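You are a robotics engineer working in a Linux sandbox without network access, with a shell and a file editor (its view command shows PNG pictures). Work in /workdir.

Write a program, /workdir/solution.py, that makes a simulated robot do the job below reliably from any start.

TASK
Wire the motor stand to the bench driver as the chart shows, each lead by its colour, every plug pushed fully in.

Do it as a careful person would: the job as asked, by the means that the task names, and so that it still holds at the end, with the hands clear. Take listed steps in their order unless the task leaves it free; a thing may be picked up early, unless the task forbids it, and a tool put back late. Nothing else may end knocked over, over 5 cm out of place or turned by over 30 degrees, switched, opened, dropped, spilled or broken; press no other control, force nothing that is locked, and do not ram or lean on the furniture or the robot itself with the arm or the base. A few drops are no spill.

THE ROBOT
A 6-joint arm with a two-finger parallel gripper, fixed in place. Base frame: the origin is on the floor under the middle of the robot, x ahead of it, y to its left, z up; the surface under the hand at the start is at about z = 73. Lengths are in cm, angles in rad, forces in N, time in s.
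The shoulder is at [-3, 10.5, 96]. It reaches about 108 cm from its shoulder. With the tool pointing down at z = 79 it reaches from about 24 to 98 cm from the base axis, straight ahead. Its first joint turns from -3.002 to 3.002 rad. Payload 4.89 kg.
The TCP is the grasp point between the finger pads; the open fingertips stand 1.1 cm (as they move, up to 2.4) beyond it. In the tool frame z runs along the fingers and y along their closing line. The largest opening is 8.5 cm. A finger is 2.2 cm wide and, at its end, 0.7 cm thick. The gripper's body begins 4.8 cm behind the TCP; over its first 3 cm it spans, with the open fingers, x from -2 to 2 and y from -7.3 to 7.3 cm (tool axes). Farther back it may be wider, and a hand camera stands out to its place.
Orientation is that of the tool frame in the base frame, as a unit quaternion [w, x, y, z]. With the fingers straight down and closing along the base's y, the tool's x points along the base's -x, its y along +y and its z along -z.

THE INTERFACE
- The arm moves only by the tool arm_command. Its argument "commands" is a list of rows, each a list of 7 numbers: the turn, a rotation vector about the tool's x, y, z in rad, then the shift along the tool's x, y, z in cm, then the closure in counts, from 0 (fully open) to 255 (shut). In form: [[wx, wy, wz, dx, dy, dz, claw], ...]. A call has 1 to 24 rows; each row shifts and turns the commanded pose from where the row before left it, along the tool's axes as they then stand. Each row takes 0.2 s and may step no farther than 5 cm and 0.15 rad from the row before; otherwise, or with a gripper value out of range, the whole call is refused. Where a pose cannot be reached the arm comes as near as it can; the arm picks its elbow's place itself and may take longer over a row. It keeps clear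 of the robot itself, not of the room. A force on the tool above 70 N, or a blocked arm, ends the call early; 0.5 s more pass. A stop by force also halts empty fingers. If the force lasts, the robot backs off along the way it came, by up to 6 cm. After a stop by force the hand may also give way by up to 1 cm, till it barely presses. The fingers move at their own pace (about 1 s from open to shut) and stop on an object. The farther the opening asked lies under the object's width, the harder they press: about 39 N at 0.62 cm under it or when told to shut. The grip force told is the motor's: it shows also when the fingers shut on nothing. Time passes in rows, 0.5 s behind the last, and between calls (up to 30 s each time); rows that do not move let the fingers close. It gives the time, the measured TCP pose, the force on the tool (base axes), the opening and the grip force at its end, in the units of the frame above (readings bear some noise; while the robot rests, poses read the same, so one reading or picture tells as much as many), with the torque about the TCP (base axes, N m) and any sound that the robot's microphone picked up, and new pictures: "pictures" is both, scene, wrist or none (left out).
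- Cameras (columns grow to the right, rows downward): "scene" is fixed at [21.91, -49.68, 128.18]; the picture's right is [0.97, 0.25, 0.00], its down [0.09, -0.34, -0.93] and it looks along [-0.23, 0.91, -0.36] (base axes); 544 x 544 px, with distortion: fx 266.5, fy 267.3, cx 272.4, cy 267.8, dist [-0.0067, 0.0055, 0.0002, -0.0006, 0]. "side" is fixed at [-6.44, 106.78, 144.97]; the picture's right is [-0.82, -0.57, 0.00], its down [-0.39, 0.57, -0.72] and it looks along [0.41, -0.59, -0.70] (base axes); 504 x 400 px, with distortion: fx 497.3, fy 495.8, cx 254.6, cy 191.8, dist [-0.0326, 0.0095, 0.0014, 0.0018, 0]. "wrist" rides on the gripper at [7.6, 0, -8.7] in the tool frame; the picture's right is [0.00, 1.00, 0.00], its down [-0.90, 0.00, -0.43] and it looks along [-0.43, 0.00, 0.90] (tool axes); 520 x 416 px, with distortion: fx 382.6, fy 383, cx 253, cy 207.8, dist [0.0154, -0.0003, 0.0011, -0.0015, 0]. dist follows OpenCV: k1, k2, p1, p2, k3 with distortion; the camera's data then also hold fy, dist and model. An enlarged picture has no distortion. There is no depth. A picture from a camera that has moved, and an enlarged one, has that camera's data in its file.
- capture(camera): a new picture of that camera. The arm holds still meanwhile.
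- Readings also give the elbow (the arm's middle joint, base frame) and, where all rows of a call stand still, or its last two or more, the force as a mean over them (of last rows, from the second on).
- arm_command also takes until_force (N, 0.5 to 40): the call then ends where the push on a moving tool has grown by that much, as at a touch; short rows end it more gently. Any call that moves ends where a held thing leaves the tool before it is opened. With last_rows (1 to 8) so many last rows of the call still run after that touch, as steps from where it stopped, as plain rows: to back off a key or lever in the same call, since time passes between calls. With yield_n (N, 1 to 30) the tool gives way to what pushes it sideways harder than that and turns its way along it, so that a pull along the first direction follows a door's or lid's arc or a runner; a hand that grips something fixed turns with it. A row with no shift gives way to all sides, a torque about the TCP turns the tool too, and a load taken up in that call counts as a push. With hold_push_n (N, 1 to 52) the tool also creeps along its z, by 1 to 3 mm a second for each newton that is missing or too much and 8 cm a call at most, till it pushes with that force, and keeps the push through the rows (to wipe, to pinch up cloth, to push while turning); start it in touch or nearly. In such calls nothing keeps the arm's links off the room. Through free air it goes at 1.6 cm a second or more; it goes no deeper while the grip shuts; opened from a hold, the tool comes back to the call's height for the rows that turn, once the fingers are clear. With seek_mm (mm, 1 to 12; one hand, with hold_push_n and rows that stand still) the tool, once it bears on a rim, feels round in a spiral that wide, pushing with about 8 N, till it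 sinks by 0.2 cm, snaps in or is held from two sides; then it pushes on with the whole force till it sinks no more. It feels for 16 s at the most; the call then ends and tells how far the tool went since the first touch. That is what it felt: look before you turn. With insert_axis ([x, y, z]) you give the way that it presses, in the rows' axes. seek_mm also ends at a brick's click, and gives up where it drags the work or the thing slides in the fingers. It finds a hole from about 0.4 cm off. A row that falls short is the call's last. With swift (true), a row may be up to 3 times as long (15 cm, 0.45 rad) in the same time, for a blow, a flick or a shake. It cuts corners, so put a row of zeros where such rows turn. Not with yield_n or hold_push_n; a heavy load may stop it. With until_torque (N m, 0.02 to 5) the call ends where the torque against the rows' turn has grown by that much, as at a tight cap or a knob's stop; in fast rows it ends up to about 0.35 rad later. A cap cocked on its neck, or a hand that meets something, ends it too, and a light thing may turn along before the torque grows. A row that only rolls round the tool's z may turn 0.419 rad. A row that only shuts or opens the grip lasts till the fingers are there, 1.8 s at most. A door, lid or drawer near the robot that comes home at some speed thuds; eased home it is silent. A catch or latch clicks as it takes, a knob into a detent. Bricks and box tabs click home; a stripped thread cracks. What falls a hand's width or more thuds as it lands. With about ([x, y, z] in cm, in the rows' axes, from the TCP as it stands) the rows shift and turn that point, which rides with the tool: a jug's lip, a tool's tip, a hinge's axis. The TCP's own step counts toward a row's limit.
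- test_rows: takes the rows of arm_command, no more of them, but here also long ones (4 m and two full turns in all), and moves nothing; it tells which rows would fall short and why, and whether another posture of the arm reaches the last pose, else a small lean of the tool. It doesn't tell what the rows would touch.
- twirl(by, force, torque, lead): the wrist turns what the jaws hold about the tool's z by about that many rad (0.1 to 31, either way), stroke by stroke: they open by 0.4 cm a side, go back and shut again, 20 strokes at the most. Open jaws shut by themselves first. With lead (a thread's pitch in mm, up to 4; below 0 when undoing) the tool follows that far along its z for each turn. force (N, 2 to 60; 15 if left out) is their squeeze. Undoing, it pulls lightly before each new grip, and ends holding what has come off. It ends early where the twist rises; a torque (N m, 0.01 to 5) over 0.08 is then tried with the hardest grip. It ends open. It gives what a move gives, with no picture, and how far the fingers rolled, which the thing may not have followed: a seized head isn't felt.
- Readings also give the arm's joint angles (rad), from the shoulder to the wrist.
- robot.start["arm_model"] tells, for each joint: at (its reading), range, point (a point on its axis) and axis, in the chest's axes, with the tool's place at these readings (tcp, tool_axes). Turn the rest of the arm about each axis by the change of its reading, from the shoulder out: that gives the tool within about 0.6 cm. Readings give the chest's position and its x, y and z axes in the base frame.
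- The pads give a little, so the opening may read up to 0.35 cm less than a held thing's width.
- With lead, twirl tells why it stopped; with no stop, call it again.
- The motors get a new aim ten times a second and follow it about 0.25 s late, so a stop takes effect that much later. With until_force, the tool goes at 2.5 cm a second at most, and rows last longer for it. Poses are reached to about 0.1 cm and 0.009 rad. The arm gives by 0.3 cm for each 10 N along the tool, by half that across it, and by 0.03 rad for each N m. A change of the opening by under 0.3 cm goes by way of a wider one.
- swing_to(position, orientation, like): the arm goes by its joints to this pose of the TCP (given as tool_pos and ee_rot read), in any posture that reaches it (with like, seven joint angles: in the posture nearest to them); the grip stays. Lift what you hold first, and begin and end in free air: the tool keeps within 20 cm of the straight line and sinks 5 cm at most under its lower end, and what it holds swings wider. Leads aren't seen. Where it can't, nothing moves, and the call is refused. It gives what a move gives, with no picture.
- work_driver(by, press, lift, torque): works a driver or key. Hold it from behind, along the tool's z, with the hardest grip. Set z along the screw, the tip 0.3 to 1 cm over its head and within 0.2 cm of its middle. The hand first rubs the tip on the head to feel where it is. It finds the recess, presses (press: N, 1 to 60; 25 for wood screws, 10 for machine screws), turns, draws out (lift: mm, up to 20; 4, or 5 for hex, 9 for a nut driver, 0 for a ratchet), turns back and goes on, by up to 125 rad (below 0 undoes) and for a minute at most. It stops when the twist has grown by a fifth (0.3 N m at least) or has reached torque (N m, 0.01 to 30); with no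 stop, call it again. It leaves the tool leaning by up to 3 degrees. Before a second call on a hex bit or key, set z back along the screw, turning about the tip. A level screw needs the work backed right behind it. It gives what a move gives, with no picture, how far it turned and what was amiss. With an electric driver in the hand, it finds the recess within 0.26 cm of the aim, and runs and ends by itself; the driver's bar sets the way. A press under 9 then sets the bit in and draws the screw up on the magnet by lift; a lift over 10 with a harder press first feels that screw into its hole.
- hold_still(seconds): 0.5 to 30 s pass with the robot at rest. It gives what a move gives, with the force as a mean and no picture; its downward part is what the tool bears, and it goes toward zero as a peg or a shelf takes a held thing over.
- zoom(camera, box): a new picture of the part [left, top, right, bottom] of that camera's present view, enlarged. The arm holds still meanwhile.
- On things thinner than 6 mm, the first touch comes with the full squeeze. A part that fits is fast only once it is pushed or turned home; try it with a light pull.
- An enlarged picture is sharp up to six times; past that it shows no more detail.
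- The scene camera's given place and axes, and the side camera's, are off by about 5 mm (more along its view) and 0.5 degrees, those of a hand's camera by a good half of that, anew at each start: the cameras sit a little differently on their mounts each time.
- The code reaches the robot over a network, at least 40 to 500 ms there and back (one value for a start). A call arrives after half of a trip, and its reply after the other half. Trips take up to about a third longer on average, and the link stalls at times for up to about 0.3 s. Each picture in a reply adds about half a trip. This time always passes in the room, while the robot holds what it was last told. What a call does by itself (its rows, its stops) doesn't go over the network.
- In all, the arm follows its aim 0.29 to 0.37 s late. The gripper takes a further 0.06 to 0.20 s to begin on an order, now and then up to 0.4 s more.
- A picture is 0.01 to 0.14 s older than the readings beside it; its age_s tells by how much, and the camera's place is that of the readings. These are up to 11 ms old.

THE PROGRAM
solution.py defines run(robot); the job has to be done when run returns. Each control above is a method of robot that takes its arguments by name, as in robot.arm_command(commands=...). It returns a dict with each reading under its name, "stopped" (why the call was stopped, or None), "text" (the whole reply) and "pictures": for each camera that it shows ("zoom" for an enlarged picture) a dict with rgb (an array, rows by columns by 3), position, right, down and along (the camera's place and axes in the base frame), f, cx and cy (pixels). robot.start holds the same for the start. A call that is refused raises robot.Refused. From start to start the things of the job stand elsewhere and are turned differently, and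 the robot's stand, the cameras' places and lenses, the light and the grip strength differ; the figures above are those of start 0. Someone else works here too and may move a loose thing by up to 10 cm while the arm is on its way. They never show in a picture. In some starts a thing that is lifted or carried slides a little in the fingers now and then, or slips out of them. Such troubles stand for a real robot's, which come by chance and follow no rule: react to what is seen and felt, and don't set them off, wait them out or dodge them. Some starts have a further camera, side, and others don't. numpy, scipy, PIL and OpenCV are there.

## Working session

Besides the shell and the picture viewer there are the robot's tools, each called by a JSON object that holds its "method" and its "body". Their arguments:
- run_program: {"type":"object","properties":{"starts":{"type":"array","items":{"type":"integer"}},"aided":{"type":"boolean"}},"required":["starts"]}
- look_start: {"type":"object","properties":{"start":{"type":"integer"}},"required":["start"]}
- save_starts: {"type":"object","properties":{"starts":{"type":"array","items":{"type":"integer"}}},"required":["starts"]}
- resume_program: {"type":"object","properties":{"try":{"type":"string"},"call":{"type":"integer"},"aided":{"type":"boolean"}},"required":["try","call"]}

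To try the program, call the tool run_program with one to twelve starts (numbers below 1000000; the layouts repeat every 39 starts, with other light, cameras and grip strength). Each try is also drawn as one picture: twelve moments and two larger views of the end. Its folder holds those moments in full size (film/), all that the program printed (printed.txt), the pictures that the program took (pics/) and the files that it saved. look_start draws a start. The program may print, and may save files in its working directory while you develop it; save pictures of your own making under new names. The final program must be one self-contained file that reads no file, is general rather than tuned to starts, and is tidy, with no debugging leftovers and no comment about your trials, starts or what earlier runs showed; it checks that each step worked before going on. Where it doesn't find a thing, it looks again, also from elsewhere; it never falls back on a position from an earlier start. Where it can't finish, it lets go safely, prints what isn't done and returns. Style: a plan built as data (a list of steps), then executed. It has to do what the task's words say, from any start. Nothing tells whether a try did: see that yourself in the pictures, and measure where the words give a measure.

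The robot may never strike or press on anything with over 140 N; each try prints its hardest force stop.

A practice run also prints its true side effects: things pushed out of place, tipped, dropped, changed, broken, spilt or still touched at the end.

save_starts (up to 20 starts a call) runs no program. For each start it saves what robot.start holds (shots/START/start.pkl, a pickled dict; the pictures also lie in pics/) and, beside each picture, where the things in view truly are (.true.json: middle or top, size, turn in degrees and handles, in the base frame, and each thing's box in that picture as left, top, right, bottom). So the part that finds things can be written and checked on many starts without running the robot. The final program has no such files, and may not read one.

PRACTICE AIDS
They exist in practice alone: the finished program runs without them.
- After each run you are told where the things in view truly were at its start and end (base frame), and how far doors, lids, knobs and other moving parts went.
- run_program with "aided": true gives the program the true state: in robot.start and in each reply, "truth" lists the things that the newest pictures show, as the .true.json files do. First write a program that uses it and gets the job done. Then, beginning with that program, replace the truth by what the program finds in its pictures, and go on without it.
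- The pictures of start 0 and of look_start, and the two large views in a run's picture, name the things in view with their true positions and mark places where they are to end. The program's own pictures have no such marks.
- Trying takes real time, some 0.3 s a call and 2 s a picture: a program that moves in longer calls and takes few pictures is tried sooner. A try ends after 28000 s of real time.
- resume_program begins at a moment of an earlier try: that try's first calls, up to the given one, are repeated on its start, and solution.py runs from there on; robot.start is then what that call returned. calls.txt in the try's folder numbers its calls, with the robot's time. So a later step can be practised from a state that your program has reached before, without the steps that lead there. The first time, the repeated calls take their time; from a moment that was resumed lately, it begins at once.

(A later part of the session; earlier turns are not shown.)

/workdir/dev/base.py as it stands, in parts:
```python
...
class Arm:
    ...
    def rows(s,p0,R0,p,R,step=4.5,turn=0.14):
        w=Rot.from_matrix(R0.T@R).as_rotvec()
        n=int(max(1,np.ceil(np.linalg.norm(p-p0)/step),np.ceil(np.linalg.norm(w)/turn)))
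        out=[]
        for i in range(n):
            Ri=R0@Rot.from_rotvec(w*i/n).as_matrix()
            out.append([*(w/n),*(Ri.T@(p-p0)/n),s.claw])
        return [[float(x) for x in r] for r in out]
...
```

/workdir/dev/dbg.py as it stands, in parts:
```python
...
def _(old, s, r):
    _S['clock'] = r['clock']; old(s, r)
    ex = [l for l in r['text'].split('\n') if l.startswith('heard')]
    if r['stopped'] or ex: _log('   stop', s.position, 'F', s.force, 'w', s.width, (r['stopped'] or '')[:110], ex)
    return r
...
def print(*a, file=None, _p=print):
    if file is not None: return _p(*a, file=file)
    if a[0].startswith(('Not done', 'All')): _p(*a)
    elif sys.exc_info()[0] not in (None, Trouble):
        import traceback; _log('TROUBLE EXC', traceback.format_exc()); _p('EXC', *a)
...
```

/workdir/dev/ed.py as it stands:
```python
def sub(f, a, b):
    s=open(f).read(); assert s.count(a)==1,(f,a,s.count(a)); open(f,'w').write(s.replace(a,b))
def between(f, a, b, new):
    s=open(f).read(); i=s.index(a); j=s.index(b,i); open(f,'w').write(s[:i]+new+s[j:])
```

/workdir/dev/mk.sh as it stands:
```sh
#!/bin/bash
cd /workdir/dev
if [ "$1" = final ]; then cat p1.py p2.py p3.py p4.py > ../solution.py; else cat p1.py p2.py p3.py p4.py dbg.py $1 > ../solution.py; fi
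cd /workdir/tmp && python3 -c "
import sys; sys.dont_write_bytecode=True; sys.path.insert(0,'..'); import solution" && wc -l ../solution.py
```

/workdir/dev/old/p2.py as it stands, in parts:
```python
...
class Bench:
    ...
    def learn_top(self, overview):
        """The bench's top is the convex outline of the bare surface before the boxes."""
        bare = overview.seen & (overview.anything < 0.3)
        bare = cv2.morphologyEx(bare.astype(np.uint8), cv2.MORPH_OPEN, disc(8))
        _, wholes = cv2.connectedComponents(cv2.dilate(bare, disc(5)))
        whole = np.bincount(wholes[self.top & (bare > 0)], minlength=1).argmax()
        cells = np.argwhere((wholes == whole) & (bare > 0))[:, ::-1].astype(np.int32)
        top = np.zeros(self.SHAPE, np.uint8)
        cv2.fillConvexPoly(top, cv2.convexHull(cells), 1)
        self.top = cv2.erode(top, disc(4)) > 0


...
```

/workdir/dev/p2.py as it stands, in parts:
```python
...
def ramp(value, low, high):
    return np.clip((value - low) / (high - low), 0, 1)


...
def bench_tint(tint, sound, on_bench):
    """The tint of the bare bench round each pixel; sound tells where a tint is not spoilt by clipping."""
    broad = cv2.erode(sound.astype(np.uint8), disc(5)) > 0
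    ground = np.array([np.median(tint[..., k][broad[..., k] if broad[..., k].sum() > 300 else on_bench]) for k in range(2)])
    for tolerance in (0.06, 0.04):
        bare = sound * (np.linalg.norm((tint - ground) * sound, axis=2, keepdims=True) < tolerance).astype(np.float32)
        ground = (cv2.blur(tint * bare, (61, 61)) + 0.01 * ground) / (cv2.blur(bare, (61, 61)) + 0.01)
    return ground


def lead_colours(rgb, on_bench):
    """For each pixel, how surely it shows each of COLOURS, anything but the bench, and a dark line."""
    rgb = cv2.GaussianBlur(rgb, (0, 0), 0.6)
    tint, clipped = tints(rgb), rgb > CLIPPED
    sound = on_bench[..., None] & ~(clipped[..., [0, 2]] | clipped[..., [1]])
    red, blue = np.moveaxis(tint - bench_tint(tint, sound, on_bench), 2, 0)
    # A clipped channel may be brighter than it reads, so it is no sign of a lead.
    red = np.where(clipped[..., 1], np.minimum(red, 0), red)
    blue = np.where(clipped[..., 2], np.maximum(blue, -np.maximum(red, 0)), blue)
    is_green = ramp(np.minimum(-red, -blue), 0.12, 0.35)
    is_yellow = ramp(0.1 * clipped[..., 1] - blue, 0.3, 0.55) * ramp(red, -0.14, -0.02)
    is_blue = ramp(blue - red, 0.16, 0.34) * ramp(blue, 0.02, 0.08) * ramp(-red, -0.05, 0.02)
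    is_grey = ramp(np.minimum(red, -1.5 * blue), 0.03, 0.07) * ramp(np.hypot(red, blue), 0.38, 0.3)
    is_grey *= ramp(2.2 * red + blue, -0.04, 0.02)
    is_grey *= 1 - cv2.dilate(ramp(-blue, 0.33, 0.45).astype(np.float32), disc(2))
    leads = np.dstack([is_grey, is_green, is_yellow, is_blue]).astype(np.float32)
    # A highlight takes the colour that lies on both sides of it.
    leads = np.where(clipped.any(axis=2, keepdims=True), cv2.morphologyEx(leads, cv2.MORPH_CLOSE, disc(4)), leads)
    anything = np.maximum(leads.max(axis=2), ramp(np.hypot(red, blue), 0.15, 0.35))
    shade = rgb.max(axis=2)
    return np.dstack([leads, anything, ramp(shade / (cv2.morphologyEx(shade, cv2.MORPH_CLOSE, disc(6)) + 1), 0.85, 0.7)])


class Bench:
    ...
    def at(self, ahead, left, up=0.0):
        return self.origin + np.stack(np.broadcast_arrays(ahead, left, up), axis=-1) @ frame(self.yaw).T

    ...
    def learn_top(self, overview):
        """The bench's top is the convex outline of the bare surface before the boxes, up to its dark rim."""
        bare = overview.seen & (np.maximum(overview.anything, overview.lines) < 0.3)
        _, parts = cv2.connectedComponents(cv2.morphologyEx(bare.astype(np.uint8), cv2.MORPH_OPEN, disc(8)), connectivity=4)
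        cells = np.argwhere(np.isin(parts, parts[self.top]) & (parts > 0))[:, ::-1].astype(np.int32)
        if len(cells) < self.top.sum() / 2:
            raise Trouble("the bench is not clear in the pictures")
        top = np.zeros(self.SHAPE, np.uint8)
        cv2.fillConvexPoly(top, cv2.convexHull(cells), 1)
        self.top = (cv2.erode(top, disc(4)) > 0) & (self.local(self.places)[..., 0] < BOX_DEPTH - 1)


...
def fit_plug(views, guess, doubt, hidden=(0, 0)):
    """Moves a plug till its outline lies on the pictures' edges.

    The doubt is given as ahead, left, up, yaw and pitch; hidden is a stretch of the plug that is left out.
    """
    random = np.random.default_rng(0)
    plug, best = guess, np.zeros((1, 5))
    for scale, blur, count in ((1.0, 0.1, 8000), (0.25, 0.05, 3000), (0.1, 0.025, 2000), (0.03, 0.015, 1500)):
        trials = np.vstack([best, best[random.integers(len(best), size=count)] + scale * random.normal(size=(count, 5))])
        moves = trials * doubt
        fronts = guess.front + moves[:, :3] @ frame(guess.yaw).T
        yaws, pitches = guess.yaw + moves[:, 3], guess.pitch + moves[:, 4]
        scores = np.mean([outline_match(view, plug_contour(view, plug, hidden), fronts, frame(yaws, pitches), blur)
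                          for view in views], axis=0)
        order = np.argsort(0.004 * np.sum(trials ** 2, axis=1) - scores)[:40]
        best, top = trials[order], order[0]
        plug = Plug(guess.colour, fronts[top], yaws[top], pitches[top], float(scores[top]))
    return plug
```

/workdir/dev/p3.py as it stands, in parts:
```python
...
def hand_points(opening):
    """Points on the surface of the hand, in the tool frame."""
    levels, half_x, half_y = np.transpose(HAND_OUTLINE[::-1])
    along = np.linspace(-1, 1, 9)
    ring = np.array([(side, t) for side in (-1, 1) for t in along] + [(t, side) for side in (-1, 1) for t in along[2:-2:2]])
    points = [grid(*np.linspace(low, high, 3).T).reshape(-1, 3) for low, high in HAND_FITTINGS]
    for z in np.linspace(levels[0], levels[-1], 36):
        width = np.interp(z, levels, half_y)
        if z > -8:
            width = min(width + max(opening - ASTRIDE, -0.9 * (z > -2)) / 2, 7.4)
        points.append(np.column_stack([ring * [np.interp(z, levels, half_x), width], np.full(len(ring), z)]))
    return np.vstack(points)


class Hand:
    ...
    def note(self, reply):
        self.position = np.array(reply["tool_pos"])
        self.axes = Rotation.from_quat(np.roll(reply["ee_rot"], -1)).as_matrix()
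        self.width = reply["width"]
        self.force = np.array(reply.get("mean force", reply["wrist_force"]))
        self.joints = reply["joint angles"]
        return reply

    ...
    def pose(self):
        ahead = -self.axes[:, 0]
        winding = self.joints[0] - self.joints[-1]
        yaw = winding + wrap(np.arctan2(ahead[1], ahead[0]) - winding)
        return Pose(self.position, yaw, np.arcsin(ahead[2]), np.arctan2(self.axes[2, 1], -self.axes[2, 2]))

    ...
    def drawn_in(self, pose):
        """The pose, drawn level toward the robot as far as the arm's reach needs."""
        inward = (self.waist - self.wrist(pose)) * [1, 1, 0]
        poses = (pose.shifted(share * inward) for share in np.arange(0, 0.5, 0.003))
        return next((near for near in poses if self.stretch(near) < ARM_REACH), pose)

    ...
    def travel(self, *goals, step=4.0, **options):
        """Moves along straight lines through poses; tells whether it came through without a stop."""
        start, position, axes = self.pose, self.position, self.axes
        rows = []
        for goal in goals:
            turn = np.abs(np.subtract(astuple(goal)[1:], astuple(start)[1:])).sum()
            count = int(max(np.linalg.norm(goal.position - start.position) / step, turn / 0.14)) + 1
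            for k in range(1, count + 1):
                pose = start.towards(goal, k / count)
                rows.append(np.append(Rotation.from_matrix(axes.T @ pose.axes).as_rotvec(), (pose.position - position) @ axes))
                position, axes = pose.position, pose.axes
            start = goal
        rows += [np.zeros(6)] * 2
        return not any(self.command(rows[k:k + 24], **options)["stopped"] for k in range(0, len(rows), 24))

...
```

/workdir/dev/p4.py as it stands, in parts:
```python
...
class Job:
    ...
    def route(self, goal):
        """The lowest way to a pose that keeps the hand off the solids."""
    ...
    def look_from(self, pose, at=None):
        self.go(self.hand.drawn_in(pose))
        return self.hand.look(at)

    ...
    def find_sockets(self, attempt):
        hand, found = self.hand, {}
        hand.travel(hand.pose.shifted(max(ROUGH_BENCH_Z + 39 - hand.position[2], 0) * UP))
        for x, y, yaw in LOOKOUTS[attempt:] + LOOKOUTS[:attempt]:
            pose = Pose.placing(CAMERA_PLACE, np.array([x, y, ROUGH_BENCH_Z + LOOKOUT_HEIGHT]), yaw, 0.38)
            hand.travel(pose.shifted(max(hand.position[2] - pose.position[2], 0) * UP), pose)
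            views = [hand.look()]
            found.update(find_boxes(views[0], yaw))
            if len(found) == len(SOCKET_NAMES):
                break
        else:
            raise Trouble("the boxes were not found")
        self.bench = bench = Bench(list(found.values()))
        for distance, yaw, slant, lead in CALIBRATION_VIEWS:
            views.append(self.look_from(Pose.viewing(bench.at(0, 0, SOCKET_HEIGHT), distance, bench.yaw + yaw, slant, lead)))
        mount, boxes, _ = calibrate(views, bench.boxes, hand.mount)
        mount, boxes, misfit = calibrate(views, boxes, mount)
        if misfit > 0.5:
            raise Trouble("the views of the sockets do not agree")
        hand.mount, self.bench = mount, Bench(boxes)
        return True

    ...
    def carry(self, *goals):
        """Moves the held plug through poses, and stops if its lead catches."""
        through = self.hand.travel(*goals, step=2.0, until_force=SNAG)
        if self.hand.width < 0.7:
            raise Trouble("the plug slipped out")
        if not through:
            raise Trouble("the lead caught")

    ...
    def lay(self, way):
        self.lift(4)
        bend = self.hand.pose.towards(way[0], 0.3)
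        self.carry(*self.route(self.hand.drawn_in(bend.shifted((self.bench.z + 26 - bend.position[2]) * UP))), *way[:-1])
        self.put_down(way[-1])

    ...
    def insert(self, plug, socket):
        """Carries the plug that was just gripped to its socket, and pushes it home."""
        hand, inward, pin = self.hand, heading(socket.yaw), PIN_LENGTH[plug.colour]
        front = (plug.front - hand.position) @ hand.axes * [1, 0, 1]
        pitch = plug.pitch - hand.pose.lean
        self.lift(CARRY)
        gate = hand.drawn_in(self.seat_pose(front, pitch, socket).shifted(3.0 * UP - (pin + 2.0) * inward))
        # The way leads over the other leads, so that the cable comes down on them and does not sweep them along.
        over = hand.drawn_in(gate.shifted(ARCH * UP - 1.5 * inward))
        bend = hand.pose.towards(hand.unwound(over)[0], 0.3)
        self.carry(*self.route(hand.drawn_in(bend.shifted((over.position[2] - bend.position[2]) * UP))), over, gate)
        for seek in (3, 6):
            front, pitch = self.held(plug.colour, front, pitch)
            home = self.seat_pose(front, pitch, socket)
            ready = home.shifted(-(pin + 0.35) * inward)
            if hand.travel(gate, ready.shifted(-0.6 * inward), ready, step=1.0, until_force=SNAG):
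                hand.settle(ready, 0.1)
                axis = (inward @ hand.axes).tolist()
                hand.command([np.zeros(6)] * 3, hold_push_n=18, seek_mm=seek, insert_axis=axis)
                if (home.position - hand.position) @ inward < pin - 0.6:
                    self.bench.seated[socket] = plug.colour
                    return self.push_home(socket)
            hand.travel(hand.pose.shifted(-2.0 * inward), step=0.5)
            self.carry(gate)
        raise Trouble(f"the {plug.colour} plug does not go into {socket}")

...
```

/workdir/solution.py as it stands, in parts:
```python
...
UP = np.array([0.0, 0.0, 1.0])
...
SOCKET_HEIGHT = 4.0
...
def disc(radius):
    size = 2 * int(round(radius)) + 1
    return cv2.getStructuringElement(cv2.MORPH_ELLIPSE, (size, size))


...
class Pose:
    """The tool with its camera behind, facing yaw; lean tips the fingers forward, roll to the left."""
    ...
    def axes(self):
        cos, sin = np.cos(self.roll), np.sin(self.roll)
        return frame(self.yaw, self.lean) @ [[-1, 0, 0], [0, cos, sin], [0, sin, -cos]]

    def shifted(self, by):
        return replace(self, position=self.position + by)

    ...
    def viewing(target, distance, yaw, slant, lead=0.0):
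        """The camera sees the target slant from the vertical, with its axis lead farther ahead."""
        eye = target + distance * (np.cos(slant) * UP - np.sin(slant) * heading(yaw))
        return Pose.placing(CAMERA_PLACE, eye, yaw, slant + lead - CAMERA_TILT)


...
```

```bash
cd /workdir/dev; python3 - <<'E'
from ed import *
sub('p2.py',"""    ground = np.array([np.median(tint[..., k][broad[..., k] if broad[..., k].sum() > 300 else on_bench]) for k in range(2)])
""","""    samples = [broad[..., k] if broad[..., k].sum() > 300 else on_bench for k in range(2)]
    ground = np.array([np.median(tint[..., k][sample]) for k, sample in enumerate(samples)])
""")
sub('p2.py',"""    return np.dstack([leads, anything, ramp(shade / (cv2.morphologyEx(shade, cv2.MORPH_CLOSE, disc(6)) + 1), 0.85, 0.7)])
""","""    lines = ramp(shade / (cv2.morphologyEx(shade, cv2.MORPH_CLOSE, disc(6)) + 1), 0.85, 0.7)
    return np.dstack([leads, anything, lines])
""")
sub('p2.py',"""        _, parts = cv2.connectedComponents(cv2.morphologyEx(bare.astype(np.uint8), cv2.MORPH_OPEN, disc(8)), connectivity=4)
""","""        bare = cv2.morphologyEx(bare.astype(np.uint8), cv2.MORPH_OPEN, disc(8))
        _, parts = cv2.connectedComponents(bare, connectivity=4)
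""")
sub('p2.py',"""        trials = np.vstack([best, best[random.integers(len(best), size=count)] + scale * random.normal(size=(count, 5))])
        moves = trials * doubt
""","""        parents = best[random.integers(len(best), size=count)]
        candidates = np.vstack([best, parents + scale * random.normal(size=(count, 5))])
        moves = candidates * doubt
""")
sub('p2.py',"np.sum(trials ** 2, axis=1)","np.sum(candidates ** 2, axis=1)")
sub('p2.py',"best, top = trials[order], order[0]","best, top = candidates[order], order[0]")
sub('p3.py',"""    ring = np.array([(side, t) for side in (-1, 1) for t in along] + [(t, side) for side in (-1, 1) for t in along[2:-2:2]])
""","""    ring = np.array([(side, t) for side in (-1, 1) for t in along]
                    + [(t, side) for side in (-1, 1) for t in along[2:-2:2]])
""")
sub('p3.py',"""                rows.append(np.append(Rotation.from_matrix(axes.T @ pose.axes).as_rotvec(), (pose.position - position) @ axes))
""","""                rotation = Rotation.from_matrix(axes.T @ pose.axes).as_rotvec()
                rows.append(np.append(rotation, (pose.position - position) @ axes))
""")
sub('p3.py',"""        self.force = np.array(reply.get("mean force", reply["wrist_force"]))
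""","")
sub('dbg.py',"_S['clock'] = r['clock']; old(s, r)","_S['clock'] = r['clock']; old(s, r); s.force = np.array(r.get('mean force', r['wrist_force']))")
sub('p4.py',"""            views.append(self.look_from(Pose.viewing(bench.at(0, 0, SOCKET_HEIGHT), distance, bench.yaw + yaw, slant, lead)))
""","""            pose = Pose.viewing(bench.at(0, 0, SOCKET_HEIGHT), distance, bench.yaw + yaw, slant, lead)
            views.append(self.look_from(pose))
""")
sub('p4.py',"""        self.carry(*self.route(self.hand.drawn_in(bend.shifted((self.bench.z + 26 - bend.position[2]) * UP))), *way[:-1])
""","""        bend = self.hand.drawn_in(bend.shifted((self.bench.z + 26 - bend.position[2]) * UP))
        self.carry(*self.route(bend), *way[:-1])
""")
sub('p4.py',"""        self.carry(*self.route(hand.drawn_in(bend.shifted((over.position[2] - bend.position[2]) * UP))), over, gate)
""","""        bend = hand.drawn_in(bend.shifted((over.position[2] - bend.position[2]) * UP))
        self.carry(*self.route(bend), over, gate)
""")
E
./mk.sh final; awk 'length>120' ../solution.py; grep -n "trial" ../solution.py
```

```text
1424 ../solution.py
```

{"method": "run_program", "body": {"starts": [300,301,302,303,304,305,306,307,308,309,310,311], "aided": false}}

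```text
start 300: the program ran to its end; ended at 849 s after 286 calls; force stops 0; side effects: none; picture: runs/029_start300/film.png
truly, at the start (base frame, cm): green lead middle [41.8, 52.5, 73.4]; green plug middle [39.7, 71.2, 73.6], turned 27.0 degrees; green plug middle [39.2, 33.2, 73.6], turned 176.0 degrees; grey lead middle [35.5, 62.5, 73.8]; grey plug middle [35.8, 81.9, 73.6], turned 12.0 degrees; grey plug middle [28.1, 45.1, 73.6], turned 144.0 degrees; yellow lead middle [41.0, 43.6, 73.3]; yellow plug middle [36.5, 62.9, 73.6], turned -164.0 degrees; yellow plug middle [45.1, 24.3, 73.6], turned -106.0 degrees; blue lead middle [30.3, 48.6, 73.3]; blue plug middle [27.2, 68.2, 73.6], turned -14.0 degrees; blue plug middle [33.5, 29.1, 73.6], turned -108.0 degrees
truly, at the end (base frame, cm): green lead middle [33.5, 56.8, 75.2]; green plug middle [43.9, 63.5, 77.0], turned -101.0 degrees; green plug middle [43.9, 49.2, 77.0], turned 90.0 degrees; grey lead middle [33.7, 58.7, 75.3]; grey plug middle [43.8, 60.0, 77.0], turned -92.0 degrees; grey plug middle [43.8, 52.7, 77.0], turned -76.0 degrees; yellow lead middle [35.1, 57.8, 76.0]; yellow plug middle [43.9, 70.5, 77.0], turned 90.0 degrees; yellow plug middle [43.9, 45.8, 77.0], turned 122.0 degrees; blue lead middle [35.1, 54.9, 76.3]; blue plug middle [43.9, 67.0, 77.0], turned -96.0 degrees; blue plug middle [43.9, 42.3, 77.0], turned -152.0 degrees; wiring chart middle [64.5, 56.5, 86.3], turned -90.0 degrees
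truly, parts that move: brown spares box right back ear turns from 90 (shut) to 0 (open) degrees: 0 at the start, 0 to 0 on the way, 0 at the end; brown spares box right lid wing turns from 90 (shut) to 0 (open) degrees: 0 at the start, 0 to 0 on the way, 0 at the end; brown spares box right side turns from 90 (shut) to 0 (open) degrees: 0 at the start, 0 to 0 on the way, 0 at the end
All plugs are in.

start 301: the program ran to its end; ended at 633 s after 247 calls; force stops 0; side effects: none; picture: runs/029_start301/film.png
truly, at the start (base frame, cm): green lead middle [47.9, 63.5, 73.3]; green plug middle [46.9, 83.3, 73.6], turned -150.0 degrees; green plug middle [48.9, 43.8, 73.6], turned -132.0 degrees; grey lead middle [39.6, 59.6, 73.3]; grey plug middle [39.7, 79.3, 73.6], turned -28.0 degrees; grey plug middle [39.6, 39.9, 73.6], turned -118.0 degrees; yellow lead middle [34.8, 61.2, 73.3]; yellow plug middle [33.7, 81.0, 73.6], turned -87.0 degrees; yellow plug middle [36.0, 41.4, 73.6], turned -122.0 degrees; blue lead middle [28.7, 63.7, 73.3]; blue plug middle [29.8, 83.5, 73.6], turned -22.0 degrees; blue plug middle [27.6, 44.0, 73.6], turned -131.0 degrees
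truly, at the end (base frame, cm): green lead middle [38.4, 66.7, 75.4]; green plug middle [48.9, 59.2, 77.0], turned -91.0 degrees; green plug middle [48.9, 73.5, 77.0], turned -70.0 degrees; grey lead middle [38.1, 67.0, 75.0]; grey plug middle [48.8, 70.0, 77.0], turned 105.0 degrees; grey plug middle [48.8, 62.7, 77.0], turned 90.0 degrees; yellow lead middle [40.2, 68.2, 75.9]; yellow plug middle [48.9, 80.5, 77.0], turned -96.0 degrees; yellow plug middle [48.9, 55.8, 77.0], turned -27.0 degrees; blue lead middle [40.0, 64.7, 76.0]; blue plug middle [48.9, 77.0, 77.0], turned -101.0 degrees; blue plug middle [48.9, 52.3, 77.0], turned 4.0 degrees; wiring chart middle [69.5, 66.5, 86.3], turned -90.0 degrees
truly, parts that move: brown spares box right back ear turns from 90 (shut) to 0 (open) degrees: 0 at the start, 0 to 0 on the way, 0 at the end; brown spares box right lid wing turns from 90 (shut) to 0 (open) degrees: 0 at the start, 0 to 0 on the way, 0 at the end; brown spares box right side turns from 90 (shut) to 0 (open) degrees: 0 at the start, 0 to 0 on the way, 0 at the end
All plugs are in.

start 302: the program ran to its end; ended at 879 s after 299 calls; force stops 0; side effects: none; picture: runs/029_start302/film.png
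truly, at the start (base frame, cm): green lead middle [44.8, 46.9, 73.5]; green plug middle [43.0, 66.1, 73.6], turned -159.0 degrees; green plug middle [39.8, 28.2, 73.6], turned 10.0 degrees; grey lead middle [47.8, 42.3, 73.3]; grey plug middle [46.5, 61.9, 73.6], turned -86.0 degrees; grey plug middle [50.2, 22.7, 73.6], turned -71.0 degrees; yellow lead middle [44.1, 32.4, 73.3]; yellow plug middle [39.8, 51.6, 73.6], turned -3.0 degrees; yellow plug middle [48.0, 13.0, 73.6], turned 170.0 degrees; blue lead middle [29.0, 47.5, 73.3]; blue plug middle [27.8, 67.3, 73.6], turned -15.0 degrees; blue plug middle [30.3, 27.7, 73.6], turned -124.0 degrees; white dome middle [47.1, -11.0, 83.6], turned -90.0 degrees; dead battery middle [42.1, 4.0, 74.4], turned -82.0 degrees; ball robot leaflet middle [69.0, -11.0, 86.3], turned -90.0 degrees; ball robot middle [47.1, -11.0, 79.0], turned -90.0 degrees
truly, at the end (base frame, cm): green lead middle [39.7, 45.4, 75.3]; green plug middle [48.9, 53.5, 77.0], turned 35.0 degrees; green plug middle [48.9, 39.2, 77.0], turned -90.0 degrees; grey lead middle [39.1, 45.9, 75.1]; grey plug middle [48.8, 50.0, 77.0], turned -166.0 degrees; grey plug middle [48.8, 42.7, 77.0], turned 36.0 degrees; yellow lead middle [40.4, 47.5, 75.3]; yellow plug middle [48.9, 60.5, 77.0], turned 96.0 degrees; yellow plug middle [48.9, 35.8, 77.0], turned 90.0 degrees; blue lead middle [40.2, 44.9, 76.0]; blue plug middle [48.9, 57.0, 77.0], turned -64.0 degrees; blue plug middle [48.9, 32.3, 77.0], turned -152.0 degrees; wiring chart middle [69.5, 46.5, 86.3], turned -90.0 degrees
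truly, parts that move: brown spares box right back ear turns from 90 (shut) to 0 (open) degrees: 0 at the start, 0 to 0 on the way, 0 at the end; brown spares box right side turns from 90 (shut) to 0 (open) degrees: 0 at the start, 0 to 0 on the way, 0 at the end; brown spares box right lid wing turns from 90 (shut) to 0 (open) degrees: 0 at the start, 0 to 0 on the way, 0 at the end
All plugs are in.

start 303: the program ran to its end; ended at 707 s after 250 calls; force stops 0; side effects: none; picture: runs/029_start303/film.png
truly, at the start (base frame, cm): green lead middle [40.9, 60.0, 73.4]; green plug middle [42.7, 79.2, 73.6], turned -167.0 degrees; green plug middle [31.4, 43.4, 74.5], turned -69.0 degrees; grey lead middle [32.1, 67.5, 73.4]; grey plug middle [33.8, 87.0, 73.6], turned -10.0 degrees; grey plug middle [35.1, 48.5, 73.6], turned 117.0 degrees; yellow lead middle [32.2, 51.7, 72.9]; yellow plug middle [21.8, 61.3, 65.1], turned 151.0 degrees; yellow plug middle [40.6, 34.7, 73.6], turned -65.0 degrees; blue lead middle [29.8, 60.4, 73.3]; blue plug middle [27.9, 80.1, 73.6], turned -23.0 degrees; blue plug middle [32.0, 40.7, 73.6], turned -105.0 degrees
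truly, at the end (base frame, cm): green lead middle [38.9, 63.0, 75.0]; green plug middle [48.9, 68.5, 77.0], turned 117.0 degrees; green plug middle [48.9, 54.3, 77.0], turned 90.0 degrees; grey lead middle [39.5, 59.6, 76.1]; grey plug middle [48.8, 65.0, 77.0], turned -91.0 degrees; grey plug middle [48.8, 57.7, 77.0], turned -89.0 degrees; yellow lead middle [40.6, 62.7, 75.1]; yellow plug middle [48.9, 75.5, 77.0], turned -59.0 degrees; yellow plug middle [48.9, 50.8, 77.0], turned -90.0 degrees; blue lead middle [39.9, 59.7, 77.2]; blue plug middle [48.9, 72.0, 77.0], turned -74.0 degrees; blue plug middle [48.9, 47.2, 77.0], turned 91.0 degrees; wiring chart middle [69.5, 61.5, 86.3], turned -90.0 degrees
truly, parts that move: brown spares box right back ear turns from 90 (shut) to 0 (open) degrees: 0 at the start, 0 to 0 on the way, 0 at the end; brown spares box right side turns from 90 (shut) to 0 (open) degrees: 0 at the start, 0 to 0 on the way, 0 at the end; brown spares box right lid wing turns from 90 (shut) to 0 (open) degrees: 0 at the start, 0 to 0 on the way, 0 at the end; brown spares box right front ear turns from 90 (shut) to 0 (open) degrees: -0 at the start, -0 to -0 on the way, -0 at the end
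All plugs are in.

start 304: the program ran to its end; ended at 778 s after 270 calls; force stops 0; side effects: none; picture: runs/029_start304/film.png
truly, at the start (base frame, cm): green lead middle [40.5, 61.9, 73.3]; green plug middle [39.6, 81.6, 73.6], turned -156.0 degrees; green plug middle [41.4, 42.1, 73.6], turned -138.0 degrees; grey lead middle [33.3, 54.9, 73.3]; grey plug middle [34.2, 74.6, 73.6], turned -31.0 degrees; grey plug middle [32.4, 35.2, 73.6], turned -119.0 degrees; yellow lead middle [37.8, 49.2, 73.3]; yellow plug middle [29.3, 66.6, 73.6], turned 115.0 degrees; yellow plug middle [40.5, 29.9, 73.6], turned 177.0 degrees; blue lead middle [27.7, 56.4, 73.3]; blue plug middle [29.2, 76.2, 73.6], turned -166.0 degrees; blue plug middle [26.6, 36.7, 73.6], turned -129.0 degrees
truly, at the end (base frame, cm): green lead middle [34.6, 58.4, 75.3]; green plug middle [43.9, 63.5, 77.0], turned -66.0 degrees; green plug middle [43.9, 49.2, 77.0], turned -90.0 degrees; grey lead middle [33.3, 56.9, 75.2]; grey plug middle [43.8, 60.0, 77.0], turned 140.0 degrees; grey plug middle [43.8, 52.7, 77.0], turned 90.0 degrees; yellow lead middle [35.0, 57.8, 75.9]; yellow plug middle [43.9, 70.5, 77.0], turned 90.0 degrees; yellow plug middle [43.9, 45.8, 77.0], turned -90.0 degrees; blue lead middle [35.0, 54.8, 76.2]; blue plug middle [43.9, 67.0, 77.0], turned -89.0 degrees; blue plug middle [43.9, 42.3, 77.0], turned -58.0 degrees; wiring chart middle [64.8, 55.8, 86.3], turned -90.0 degrees
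truly, parts that move: brown spares box right lid wing turns from 90 (shut) to 0 (open) degrees: 0 at the start, 0 to 0 on the way, 0 at the end; brown spares box lid turns from 90 (shut) to 0 (open) degrees: -0 at the start, -0 to -0 on the way, -0 at the end; brown spares box lid flap turns from 90 (shut) to 0 (open) degrees: 0 at the start, 0 to 0 on the way, 0 at the end
All plugs are in.

start 305: the program ran to its end; ended at 746 s after 259 calls; force stops 0; side effects: none; picture: runs/029_start305/film.png
truly, at the start (base frame, cm): green lead middle [41.6, 54.0, 73.3]; green plug middle [40.6, 73.8, 73.6], turned -150.0 degrees; green plug middle [42.6, 34.2, 73.6], turned -132.0 degrees; grey lead middle [37.2, 62.6, 73.3]; grey plug middle [39.6, 82.1, 73.6], turned -35.0 degrees; grey plug middle [34.7, 43.0, 73.6], turned -125.0 degrees; yellow lead middle [31.4, 54.5, 73.3]; yellow plug middle [30.9, 74.2, 73.6], turned -89.0 degrees; yellow plug middle [31.9, 34.7, 73.6], turned -124.0 degrees; blue lead middle [26.6, 65.6, 73.3]; blue plug middle [29.8, 85.2, 73.6], turned -28.0 degrees; blue plug middle [23.5, 46.1, 73.6], turned -137.0 degrees; dead battery middle [37.1, 19.0, 74.4], turned -82.0 degrees
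truly, at the end (base frame, cm): green lead middle [33.7, 60.9, 75.1]; green plug middle [43.9, 68.5, 77.0], turned -90.0 degrees; green plug middle [43.9, 54.2, 77.0], turned -90.0 degrees; grey lead middle [33.5, 63.0, 74.9]; grey plug middle [43.8, 65.0, 77.0], turned -93.0 degrees; grey plug middle [43.8, 57.7, 77.0], turned 90.0 degrees; yellow lead middle [35.1, 63.2, 75.9]; yellow plug middle [43.9, 75.5, 77.0], turned 70.0 degrees; yellow plug middle [43.9, 50.8, 77.0], turned 97.0 degrees; blue lead middle [35.2, 59.9, 76.1]; blue plug middle [43.9, 72.0, 77.0], turned -46.0 degrees; blue plug middle [43.9, 47.2, 77.0], turned -28.0 degrees; wiring chart middle [64.5, 61.5, 86.3], turned -90.0 degrees
truly, parts that move: brown spares box right back ear turns from 90 (shut) to 0 (open) degrees: 0 at the start, 0 to 0 on the way, 0 at the end; brown spares box right lid wing turns from 90 (shut) to 0 (open) degrees: 0 at the start, 0 to 0 on the way, 0 at the end; brown spares box right side turns from 90 (shut) to 0 (open) degrees: 0 at the start, 0 to 0 on the way, 0 at the end
All plugs are in.

start 306: the program ran to its end; ended at 717 s after 270 calls; force stops 0; side effects: none; picture: runs/029_start306/film.png
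truly, at the start (base frame, cm): green lead middle [50.2, 55.6, 73.3]; green plug middle [50.7, 75.4, 73.6], turned 175.0 degrees; green plug middle [49.7, 35.8, 73.6], turned -172.0 degrees; grey lead middle [53.2, 42.3, 73.3]; grey plug middle [54.0, 62.0, 73.6], turned -40.0 degrees; grey plug middle [53.6, 22.6, 73.6], turned -49.0 degrees; yellow lead middle [40.5, 41.7, 73.3]; yellow plug middle [41.6, 61.5, 73.6], turned -93.0 degrees; yellow plug middle [39.5, 21.9, 73.6], turned -129.0 degrees; blue lead middle [38.0, 47.9, 73.3]; blue plug middle [37.4, 67.6, 73.6], turned -17.0 degrees; blue plug middle [38.5, 28.1, 73.6], turned -126.0 degrees; dead battery middle [47.1, 9.0, 74.4], turned -82.0 degrees; wiring chart middle [74.4, 52.0, 86.3], turned -90.0 degrees; white dome middle [52.1, -6.0, 83.6], turned -90.0 degrees
truly, at the end (base frame, cm): green lead middle [44.2, 51.4, 75.3]; green plug middle [53.9, 58.5, 77.0], turned -78.0 degrees; green plug middle [53.9, 44.3, 77.0], turned 90.0 degrees; grey lead middle [43.0, 50.7, 75.5]; grey plug middle [53.8, 55.0, 77.0], turned 90.0 degrees; grey plug middle [53.8, 47.8, 77.0], turned 91.0 degrees; yellow lead middle [45.7, 52.8, 74.7]; yellow plug middle [53.8, 65.5, 77.0], turned 34.0 degrees; yellow plug middle [53.9, 40.8, 77.0], turned 84.0 degrees; blue lead middle [45.1, 50.1, 75.6]; blue plug middle [53.9, 62.0, 77.0], turned -82.0 degrees; blue plug middle [53.9, 37.3, 77.0], turned 148.0 degrees; wiring chart middle [74.4, 52.0, 86.3], turned -90.0 degrees
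truly, parts that move: brown spares box right back ear turns from 90 (shut) to 0 (open) degrees: 0 at the start, 0 to 0 on the way, 0 at the end; brown spares box right lid wing turns from 90 (shut) to 0 (open) degrees: 0 at the start, 0 to 0 on the way, 0 at the end; brown spares box right side turns from 90 (shut) to 0 (open) degrees: 0 at the start, 0 to 0 on the way, 0 at the end
wire driver W to stand A with the green lead: the green plug is not free
All plugs are in.

start 307: the program ran to its end; ended at 638 s after 246 calls; force stops 0; side effects: none; picture: runs/029_start307/film.png
truly, at the start (base frame, cm): green lead middle [41.2, 58.3, 73.3]; green plug middle [39.9, 78.0, 73.6], turned -149.0 degrees; green plug middle [42.5, 38.5, 73.6], turned -131.0 degrees; grey lead middle [34.9, 60.7, 73.3]; grey plug middle [33.3, 80.4, 73.6], turned -23.0 degrees; grey plug middle [36.6, 41.1, 73.6], turned -113.0 degrees; yellow lead middle [32.2, 49.2, 73.3]; yellow plug middle [29.7, 68.8, 73.6], turned -83.0 degrees; yellow plug middle [34.8, 29.5, 73.6], turned -118.0 degrees; blue lead middle [24.9, 57.6, 73.3]; blue plug middle [25.0, 77.4, 73.6], turned -19.0 degrees; blue plug middle [24.8, 37.8, 73.6], turned -128.0 degrees; wiring chart middle [63.7, 55.9, 86.3], turned -89.0 degrees
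truly, at the end (base frame, cm): green lead middle [33.9, 57.9, 75.3]; green plug middle [43.9, 63.5, 77.0], turned -75.0 degrees; green plug middle [43.9, 49.3, 77.0], turned 90.0 degrees; grey lead middle [34.4, 54.7, 76.3]; grey plug middle [43.8, 60.0, 77.0], turned 119.0 degrees; grey plug middle [43.8, 52.8, 77.0], turned 53.0 degrees; yellow lead middle [35.0, 57.6, 77.0]; yellow plug middle [43.9, 70.5, 77.0], turned 83.0 degrees; yellow plug middle [43.9, 45.8, 77.0], turned -64.0 degrees; blue lead middle [35.0, 54.8, 77.3]; blue plug middle [43.8, 67.0, 77.0], turned -27.0 degrees; blue plug middle [43.9, 42.3, 77.0], turned -124.0 degrees; wiring chart middle [63.7, 55.9, 86.3], turned -89.0 degrees
truly, parts that move: brown spares box right back ear turns from 90 (shut) to 0 (open) degrees: 0 at the start, 0 to 0 on the way, 0 at the end; brown spares box right side turns from 90 (shut) to 0 (open) degrees: 0 at the start, 0 to 0 on the way, 0 at the end; brown spares box right lid wing turns from 90 (shut) to 0 (open) degrees: 0 at the start, 0 to 0 on the way, 0 at the end
All plugs are in.

start 308: the program ran to its end; ended at 867 s after 316 calls; force stops 0; side effects: none; picture: runs/029_start308/film.png
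truly, at the start (base frame, cm): green lead middle [43.1, 48.0, 73.3]; green plug middle [39.7, 67.5, 73.6], turned -143.0 degrees; green plug middle [46.5, 28.5, 73.6], turned -124.0 degrees; grey lead middle [31.2, 62.2, 73.3]; grey plug middle [31.3, 81.9, 73.6], turned -28.0 degrees; grey plug middle [31.2, 42.5, 73.6], turned -118.0 degrees; yellow lead middle [29.8, 47.6, 73.3]; yellow plug middle [28.2, 67.4, 73.6], turned -86.0 degrees; yellow plug middle [31.4, 27.9, 73.6], turned -121.0 degrees; blue lead middle [37.4, 43.7, 73.3]; blue plug middle [35.6, 63.4, 73.6], turned -14.0 degrees; blue plug middle [39.2, 23.9, 73.6], turned -122.0 degrees
truly, at the end (base frame, cm): green lead middle [33.7, 56.5, 75.0]; green plug middle [43.9, 63.5, 77.0], turned 114.0 degrees; green plug middle [43.9, 49.2, 77.0], turned 90.0 degrees; grey lead middle [33.1, 57.2, 75.0]; grey plug middle [43.8, 60.0, 77.0], turned -117.0 degrees; grey plug middle [43.8, 52.7, 77.0], turned 90.0 degrees; yellow lead middle [35.3, 58.0, 76.0]; yellow plug middle [43.9, 70.5, 77.0], turned -91.0 degrees; yellow plug middle [43.9, 45.8, 77.0], turned 147.0 degrees; blue lead middle [35.3, 55.1, 75.5]; blue plug middle [43.9, 67.0, 77.0], turned 91.0 degrees; blue plug middle [43.9, 42.3, 77.0], turned 90.0 degrees; wiring chart middle [64.5, 56.5, 86.3], turned -90.0 degrees
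truly, parts that move: brown spares box right back ear turns from 90 (shut) to 0 (open) degrees: 0 at the start, 0 to 0 on the way, 0 at the end; brown spares box right lid wing turns from 90 (shut) to 0 (open) degrees: 0 at the start, 0 to 0 on the way, 0 at the end; brown spares box right side turns from 90 (shut) to 0 (open) degrees: 0 at the start, 0 to 0 on the way, 0 at the end
All plugs are in.

start 309: the program ran to its end; ended at 710 s after 268 calls; force stops 0; side effects: none; picture: runs/029_start309/film.png
truly, at the start (base frame, cm): green lead middle [48.5, 64.6, 73.5]; green plug middle [49.9, 83.9, 73.6], turned 169.0 degrees; green plug middle [55.6, 47.2, 73.6], turned 129.0 degrees; grey lead middle [49.6, 57.6, 73.5]; grey plug middle [46.2, 76.8, 73.6], turned 174.0 degrees; grey plug middle [57.7, 39.8, 73.6], turned 26.0 degrees; yellow lead middle [51.1, 56.0, 73.3]; yellow plug middle [52.2, 75.5, 73.6], turned -1.0 degrees; yellow plug middle [48.8, 36.5, 73.6], turned -8.0 degrees; blue lead middle [34.0, 68.1, 73.3]; blue plug middle [32.7, 87.9, 73.6], turned -15.0 degrees; blue plug middle [35.2, 48.4, 73.6], turned -124.0 degrees; dead battery middle [47.1, 24.0, 74.4], turned -82.0 degrees; white dome middle [52.1, 9.0, 83.6], turned -90.0 degrees; ball robot middle [52.1, 9.0, 79.0], turned -90.0 degrees; ball robot leaflet middle [74.0, 9.0, 86.3], turned -90.0 degrees
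truly, at the end (base frame, cm): green lead middle [44.1, 67.7, 75.6]; green plug middle [53.9, 73.5, 77.0], turned -90.0 degrees; green plug middle [53.9, 59.2, 77.0], turned -90.0 degrees; grey lead middle [45.2, 63.9, 75.9]; grey plug middle [53.8, 70.0, 77.0], turned 113.0 degrees; grey plug middle [53.8, 62.8, 77.0], turned 96.0 degrees; yellow lead middle [45.2, 68.0, 76.4]; yellow plug middle [53.9, 80.5, 77.0], turned -90.0 degrees; yellow plug middle [53.9, 55.8, 77.0], turned -89.0 degrees; blue lead middle [45.0, 64.7, 76.9]; blue plug middle [53.9, 77.0, 77.0], turned 73.0 degrees; blue plug middle [53.9, 52.2, 77.0], turned 120.0 degrees; wiring chart middle [74.5, 66.5, 86.3], turned -90.0 degrees
truly, parts that move: brown spares box right back ear turns from 90 (shut) to 0 (open) degrees: 0 at the start, 0 to 0 on the way, 0 at the end; brown spares box right lid wing turns from 90 (shut) to 0 (open) degrees: 0 at the start, 0 to 0 on the way, 0 at the end; brown spares box right side turns from 90 (shut) to 0 (open) degrees: 0 at the start, 0 to 0 on the way, 0 at the end; brown spares box right front ear turns from 90 (shut) to 0 (open) degrees: -0 at the start, -0 to -0 on the way, -0 at the end
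All plugs are in.

start 310: the program ran to its end; ended at 706 s after 259 calls; force stops 0; side effects: none; picture: runs/029_start310/film.png
truly, at the start (base frame, cm): green lead middle [39.8, 52.3, 73.3]; green plug middle [40.5, 72.1, 73.6], turned -155.0 degrees; green plug middle [39.0, 32.6, 73.6], turned -137.0 degrees; grey lead middle [33.4, 57.6, 73.3]; grey plug middle [32.2, 77.3, 73.6], turned -24.0 degrees; grey plug middle [34.5, 37.9, 73.6], turned -114.0 degrees; yellow lead middle [29.8, 56.5, 73.3]; yellow plug middle [29.2, 76.3, 73.6], turned -89.0 degrees; yellow plug middle [30.3, 36.7, 73.6], turned -124.0 degrees; blue lead middle [24.1, 49.5, 73.3]; blue plug middle [24.6, 69.3, 73.6], turned -20.0 degrees; blue plug middle [23.6, 29.7, 73.6], turned -129.0 degrees
truly, at the end (base frame, cm): green lead middle [33.6, 56.7, 74.9]; green plug middle [43.9, 63.5, 77.0], turned 90.0 degrees; green plug middle [43.9, 49.3, 77.0], turned 78.0 degrees; grey lead middle [33.0, 56.7, 75.2]; grey plug middle [43.8, 60.0, 77.0], turned -121.0 degrees; grey plug middle [43.8, 52.8, 77.0], turned 90.0 degrees; yellow lead middle [35.3, 57.9, 76.0]; yellow plug middle [43.9, 70.5, 77.0], turned -104.0 degrees; yellow plug middle [43.9, 45.8, 77.0], turned -59.0 degrees; blue lead middle [35.3, 55.1, 75.6]; blue plug middle [43.9, 67.0, 77.0], turned -115.0 degrees; blue plug middle [43.9, 42.3, 77.0], turned 30.0 degrees; wiring chart middle [64.1, 55.9, 86.3], turned -92.0 degrees
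truly, parts that move: brown spares box right lid wing turns from 90 (shut) to 0 (open) degrees: 0 at the start, 0 to 0 on the way, 0 at the end; brown spares box lid turns from 90 (shut) to 0 (open) degrees: -0 at the start, -0 to -0 on the way, -0 at the end; brown spares box lid flap turns from 90 (shut) to 0 (open) degrees: 0 at the start, 0 to 0 on the way, 0 at the end
All plugs are in.

start 311: the program ran to its end; ended at 756 s after 294 calls; force stops 0; side effects: none; picture: runs/029_start311/film.png
truly, at the start (base frame, cm): green lead middle [42.6, 50.6, 73.3]; green plug middle [41.3, 70.4, 73.6], turned -149.0 degrees; green plug middle [43.9, 30.9, 73.6], turned -131.0 degrees; grey lead middle [34.4, 51.3, 73.3]; grey plug middle [32.0, 70.9, 73.6], turned -21.0 degrees; grey plug middle [36.8, 31.8, 73.6], turned -110.0 degrees; yellow lead middle [28.5, 52.0, 73.3]; yellow plug middle [28.9, 71.8, 73.6], turned -91.0 degrees; yellow plug middle [28.0, 32.2, 73.6], turned -127.0 degrees; blue lead middle [31.0, 44.5, 73.3]; blue plug middle [31.6, 64.3, 73.6], turned -21.0 degrees; blue plug middle [30.5, 24.7, 73.6], turned -129.0 degrees; ball robot leaflet middle [64.0, -1.0, 86.3], turned -90.0 degrees; wiring chart middle [64.5, 56.5, 86.3], turned -90.0 degrees; white dome middle [42.1, -1.0, 83.6], turned -90.0 degrees; dead battery middle [37.1, 14.0, 74.4], turned -82.0 degrees
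truly, at the end (base frame, cm): green lead middle [33.6, 56.2, 74.9]; green plug middle [43.9, 63.5, 77.0], turned 90.0 degrees; green plug middle [43.9, 49.2, 77.0], turned -129.0 degrees; grey lead middle [33.1, 57.0, 75.1]; grey plug middle [43.8, 60.0, 77.0], turned -179.0 degrees; grey plug middle [43.8, 52.7, 77.0], turned 90.0 degrees; yellow lead middle [35.2, 57.6, 75.9]; yellow plug middle [43.9, 70.5, 77.0], turned -99.0 degrees; yellow plug middle [43.9, 45.8, 77.0], turned -123.0 degrees; blue lead middle [35.2, 55.1, 76.0]; blue plug middle [43.9, 67.0, 77.0], turned 53.0 degrees; blue plug middle [43.9, 42.3, 77.0], turned 91.0 degrees; wiring chart middle [64.5, 56.5, 86.3], turned -90.0 degrees
truly, parts that move: brown spares box right back ear turns from 90 (shut) to 0 (open) degrees: 0 at the start, 0 to 0 on the way, 0 at the end; brown spares box right lid wing turns from 90 (shut) to 0 (open) degrees: 0 at the start, 0 to 0 on the way, 0 at the end; brown spares box right side turns from 90 (shut) to 0 (open) degrees: 0 at the start, 0 to 0 on the way, 0 at the end
wire driver U to stand B with the yellow lead: the fingers land on something
All plugs are in.
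```

```bash
cd /workdir/runs; ls 029_start306 029_start306/film; ls 029_start306/pics | tail -8; head -c 1500 029_start306/calls.txt; echo ...; tail -n 12 029_start306/calls.txt | cut -c1-300; for d in 029_*; do echo "$d: $(tr '\n' '|' < $d/printed.txt)"; done; cd /workdir; cat dev/p1.py dev/p2.py dev/p3.py dev/p4.py | cmp - solution.py && echo "solution.py is the clean build"
```

```text
029_start306:
calls.txt
film
film.png
pics
printed.txt
solution.py

029_start306/film:
00_0s.png
01_30s.png
02_50s.png
03_100s.png
04_133s.png
05_200s.png
06_249s.png
07_313s.png
08_398s.png
09_501s.png
10_595s.png
11_717s.png
303_zoom.json
303_zoom.png
305_zoom.json
305_zoom.png
307_zoom.json
307_zoom.png
309_zoom.json
309_zoom.png
1 1.4 s arm_command
2 4.7 s arm_command
3 4.7 s capture
4 9.1 s arm_command
5 9.1 s capture
6 12.0 s arm_command
7 12.1 s capture
8 15.2 s arm_command
9 15.2 s capture
10 18.3 s arm_command
11 18.4 s capture
12 22.7 s arm_command
13 22.7 s capture
14 24.0 s arm_command
15 27.1 s arm_command
16 27.2 s zoom
17 30.1 s arm_command
18 30.1 s zoom
19 37.3 s arm_command
20 37.4 s zoom
21 39.3 s arm_command
22 39.3 s zoom
23 43.5 s arm_command
24 46.2 s arm_command
25 47.4 s arm_command
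26 50.1 s arm_command
27 68.5 s arm_command
28 87.0 s arm_command
29 94.6 s arm_command
30 99.8 s arm_command
31 102.8 s arm_command
32 103.9 s arm_command
33 106.1 s arm_command
34 107.5 s arm_command
35 112.4 s arm_command
36 112.4 s zoom
37 115.3 s arm_command
38 115.4 s zoom
39 123.6 s arm_command
40 123.7 s zoom
41 125.6 s arm_command
42 125.6 s zoom
43 129.7 s arm_command
44 132.6 s arm_command
45 133.8 s arm_command
46 136.5 s arm_command
47 154.8 s arm_command
48 172.5 s arm_command
49 181.5 s arm_command
50 186.7 s arm_command
51 189.7 s arm_command
52 190.9 s arm_command
53 193.1 s arm_command
54 194.6 s arm_command
55 199.6 s arm_command
56 199.7 s zoom
57 202.8 s arm_command
58 202.8 s zoom
59 210.1 s arm_command
60 210.2 s zoom
61 212.0 s arm_command
62 212.1 s zoom
63 215.3 s arm_command
64 218.0 s arm_command
65 219.3 s arm_command
66 222.3 s arm_command
67 236.3 s arm_command
68 236.4 s zoom
69 239.4 s arm_command
70 240.6 s arm_command
71 246.6 s arm_command
72 248.8 s arm_command
73 ...
259 702.4 s zoom
260 704.4 s arm_command
261 704.4 s zoom
262 706.6 s arm_command
263 706.7 s zoom
264 708.7 s arm_command
265 708.7 s zoom
266 710.8 s arm_command
267 710.8 s zoom
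268 713.0 s arm_command
269 713.0 s zoom
270 716.8 s arm_command
029_start300: All plugs are in.|
029_start301: All plugs are in.|
029_start302: All plugs are in.|
029_start303: All plugs are in.|
029_start304: All plugs are in.|
029_start305: All plugs are in.|
029_start306: wire driver W to stand A with the green lead: the green plug is not free|All plugs are in.|
029_start307: All plugs are in.|
029_start308: All plugs are in.|
029_start309: All plugs are in.|
029_start310: All plugs are in.|
029_start311: wire driver U to stand B with the yellow lead: the fingers land on something|All plugs are in.|
solution.py is the clean build
```

View /workdir/runs/029_start306/film.png

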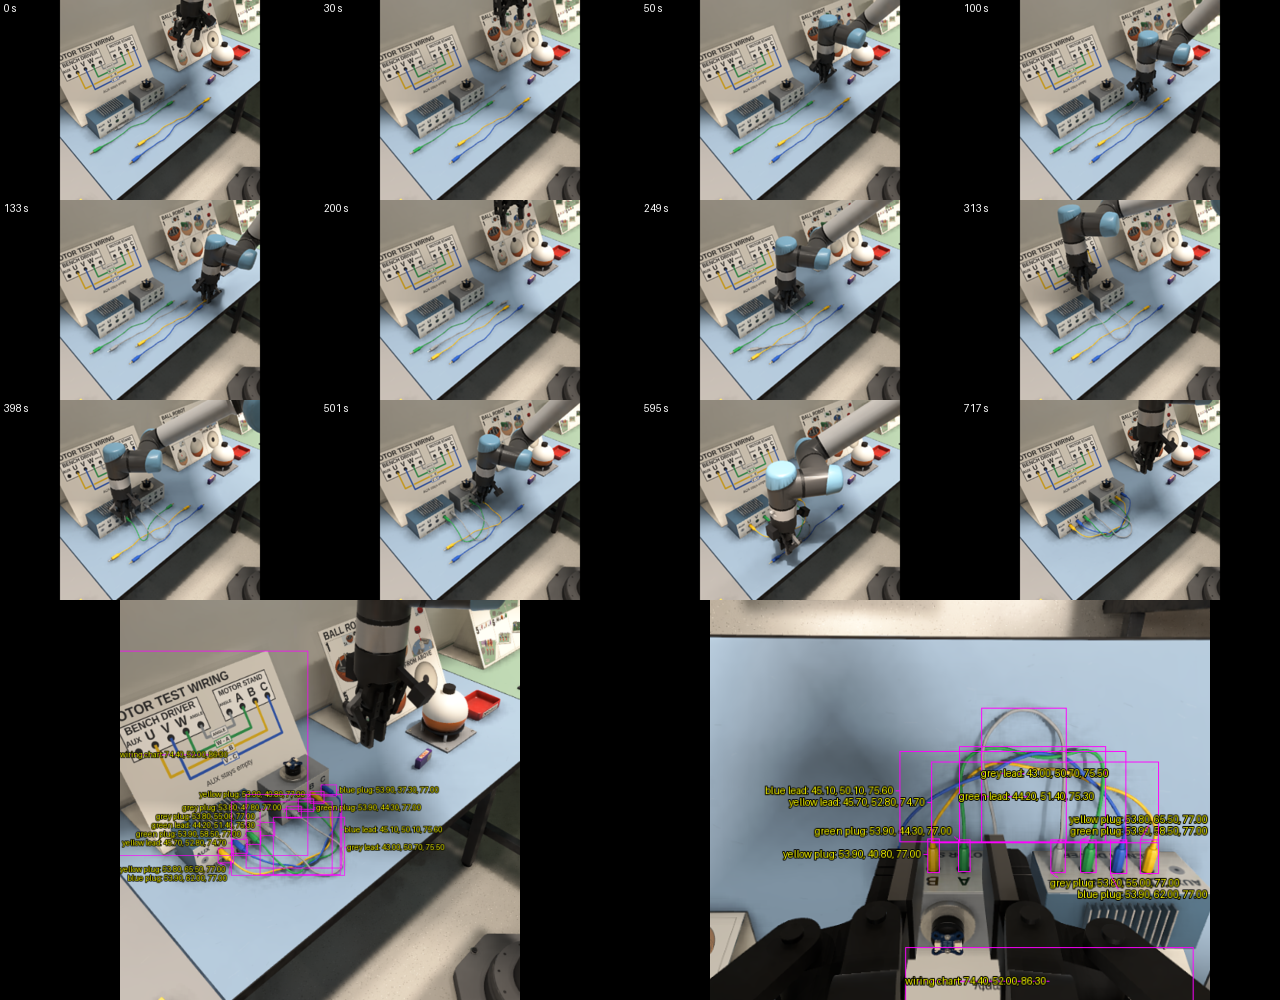

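```bash
cd /workdir/tmp; python3 - <<'E'
import glob,cv2,numpy as np
rows=[]
for s in (306,307):
    f=sorted(glob.glob(f'/workdir/runs/029_start{s}/pics/*_zoom.png'))[-8:]
    ims=[cv2.imread(x) for x in f]
    print(s,[x.split('/')[-1] for x in f],ims[0].shape)
    # order: C,B,A,ANGLE,ANGLE,W,V,U
    pick=[ims[1],ims[7],ims[0],ims[6]]
    row=[]
    for im,t in zip(pick,('B','U','C','V')):
        im=cv2.resize(im,(400,320)); cv2.putText(im,f'{s} {t}',(5,22),0,0.7,(0,0,255),2); row.append(im)
    rows.append(np.hstack(row))
cv2.imwrite('seat029.png',np.vstack(rows))
E
```

```text
306 ['294_zoom.png', '296_zoom.png', '299_zoom.png', '301_zoom.png', '303_zoom.png', '305_zoom.png', '307_zoom.png', '309_zoom.png'] (417, 520, 3)
307 ['272_zoom.png', '274_zoom.png', '276_zoom.png', '278_zoom.png', '280_zoom.png', '282_zoom.png', '284_zoom.png', '286_zoom.png'] (417, 520, 3)
```

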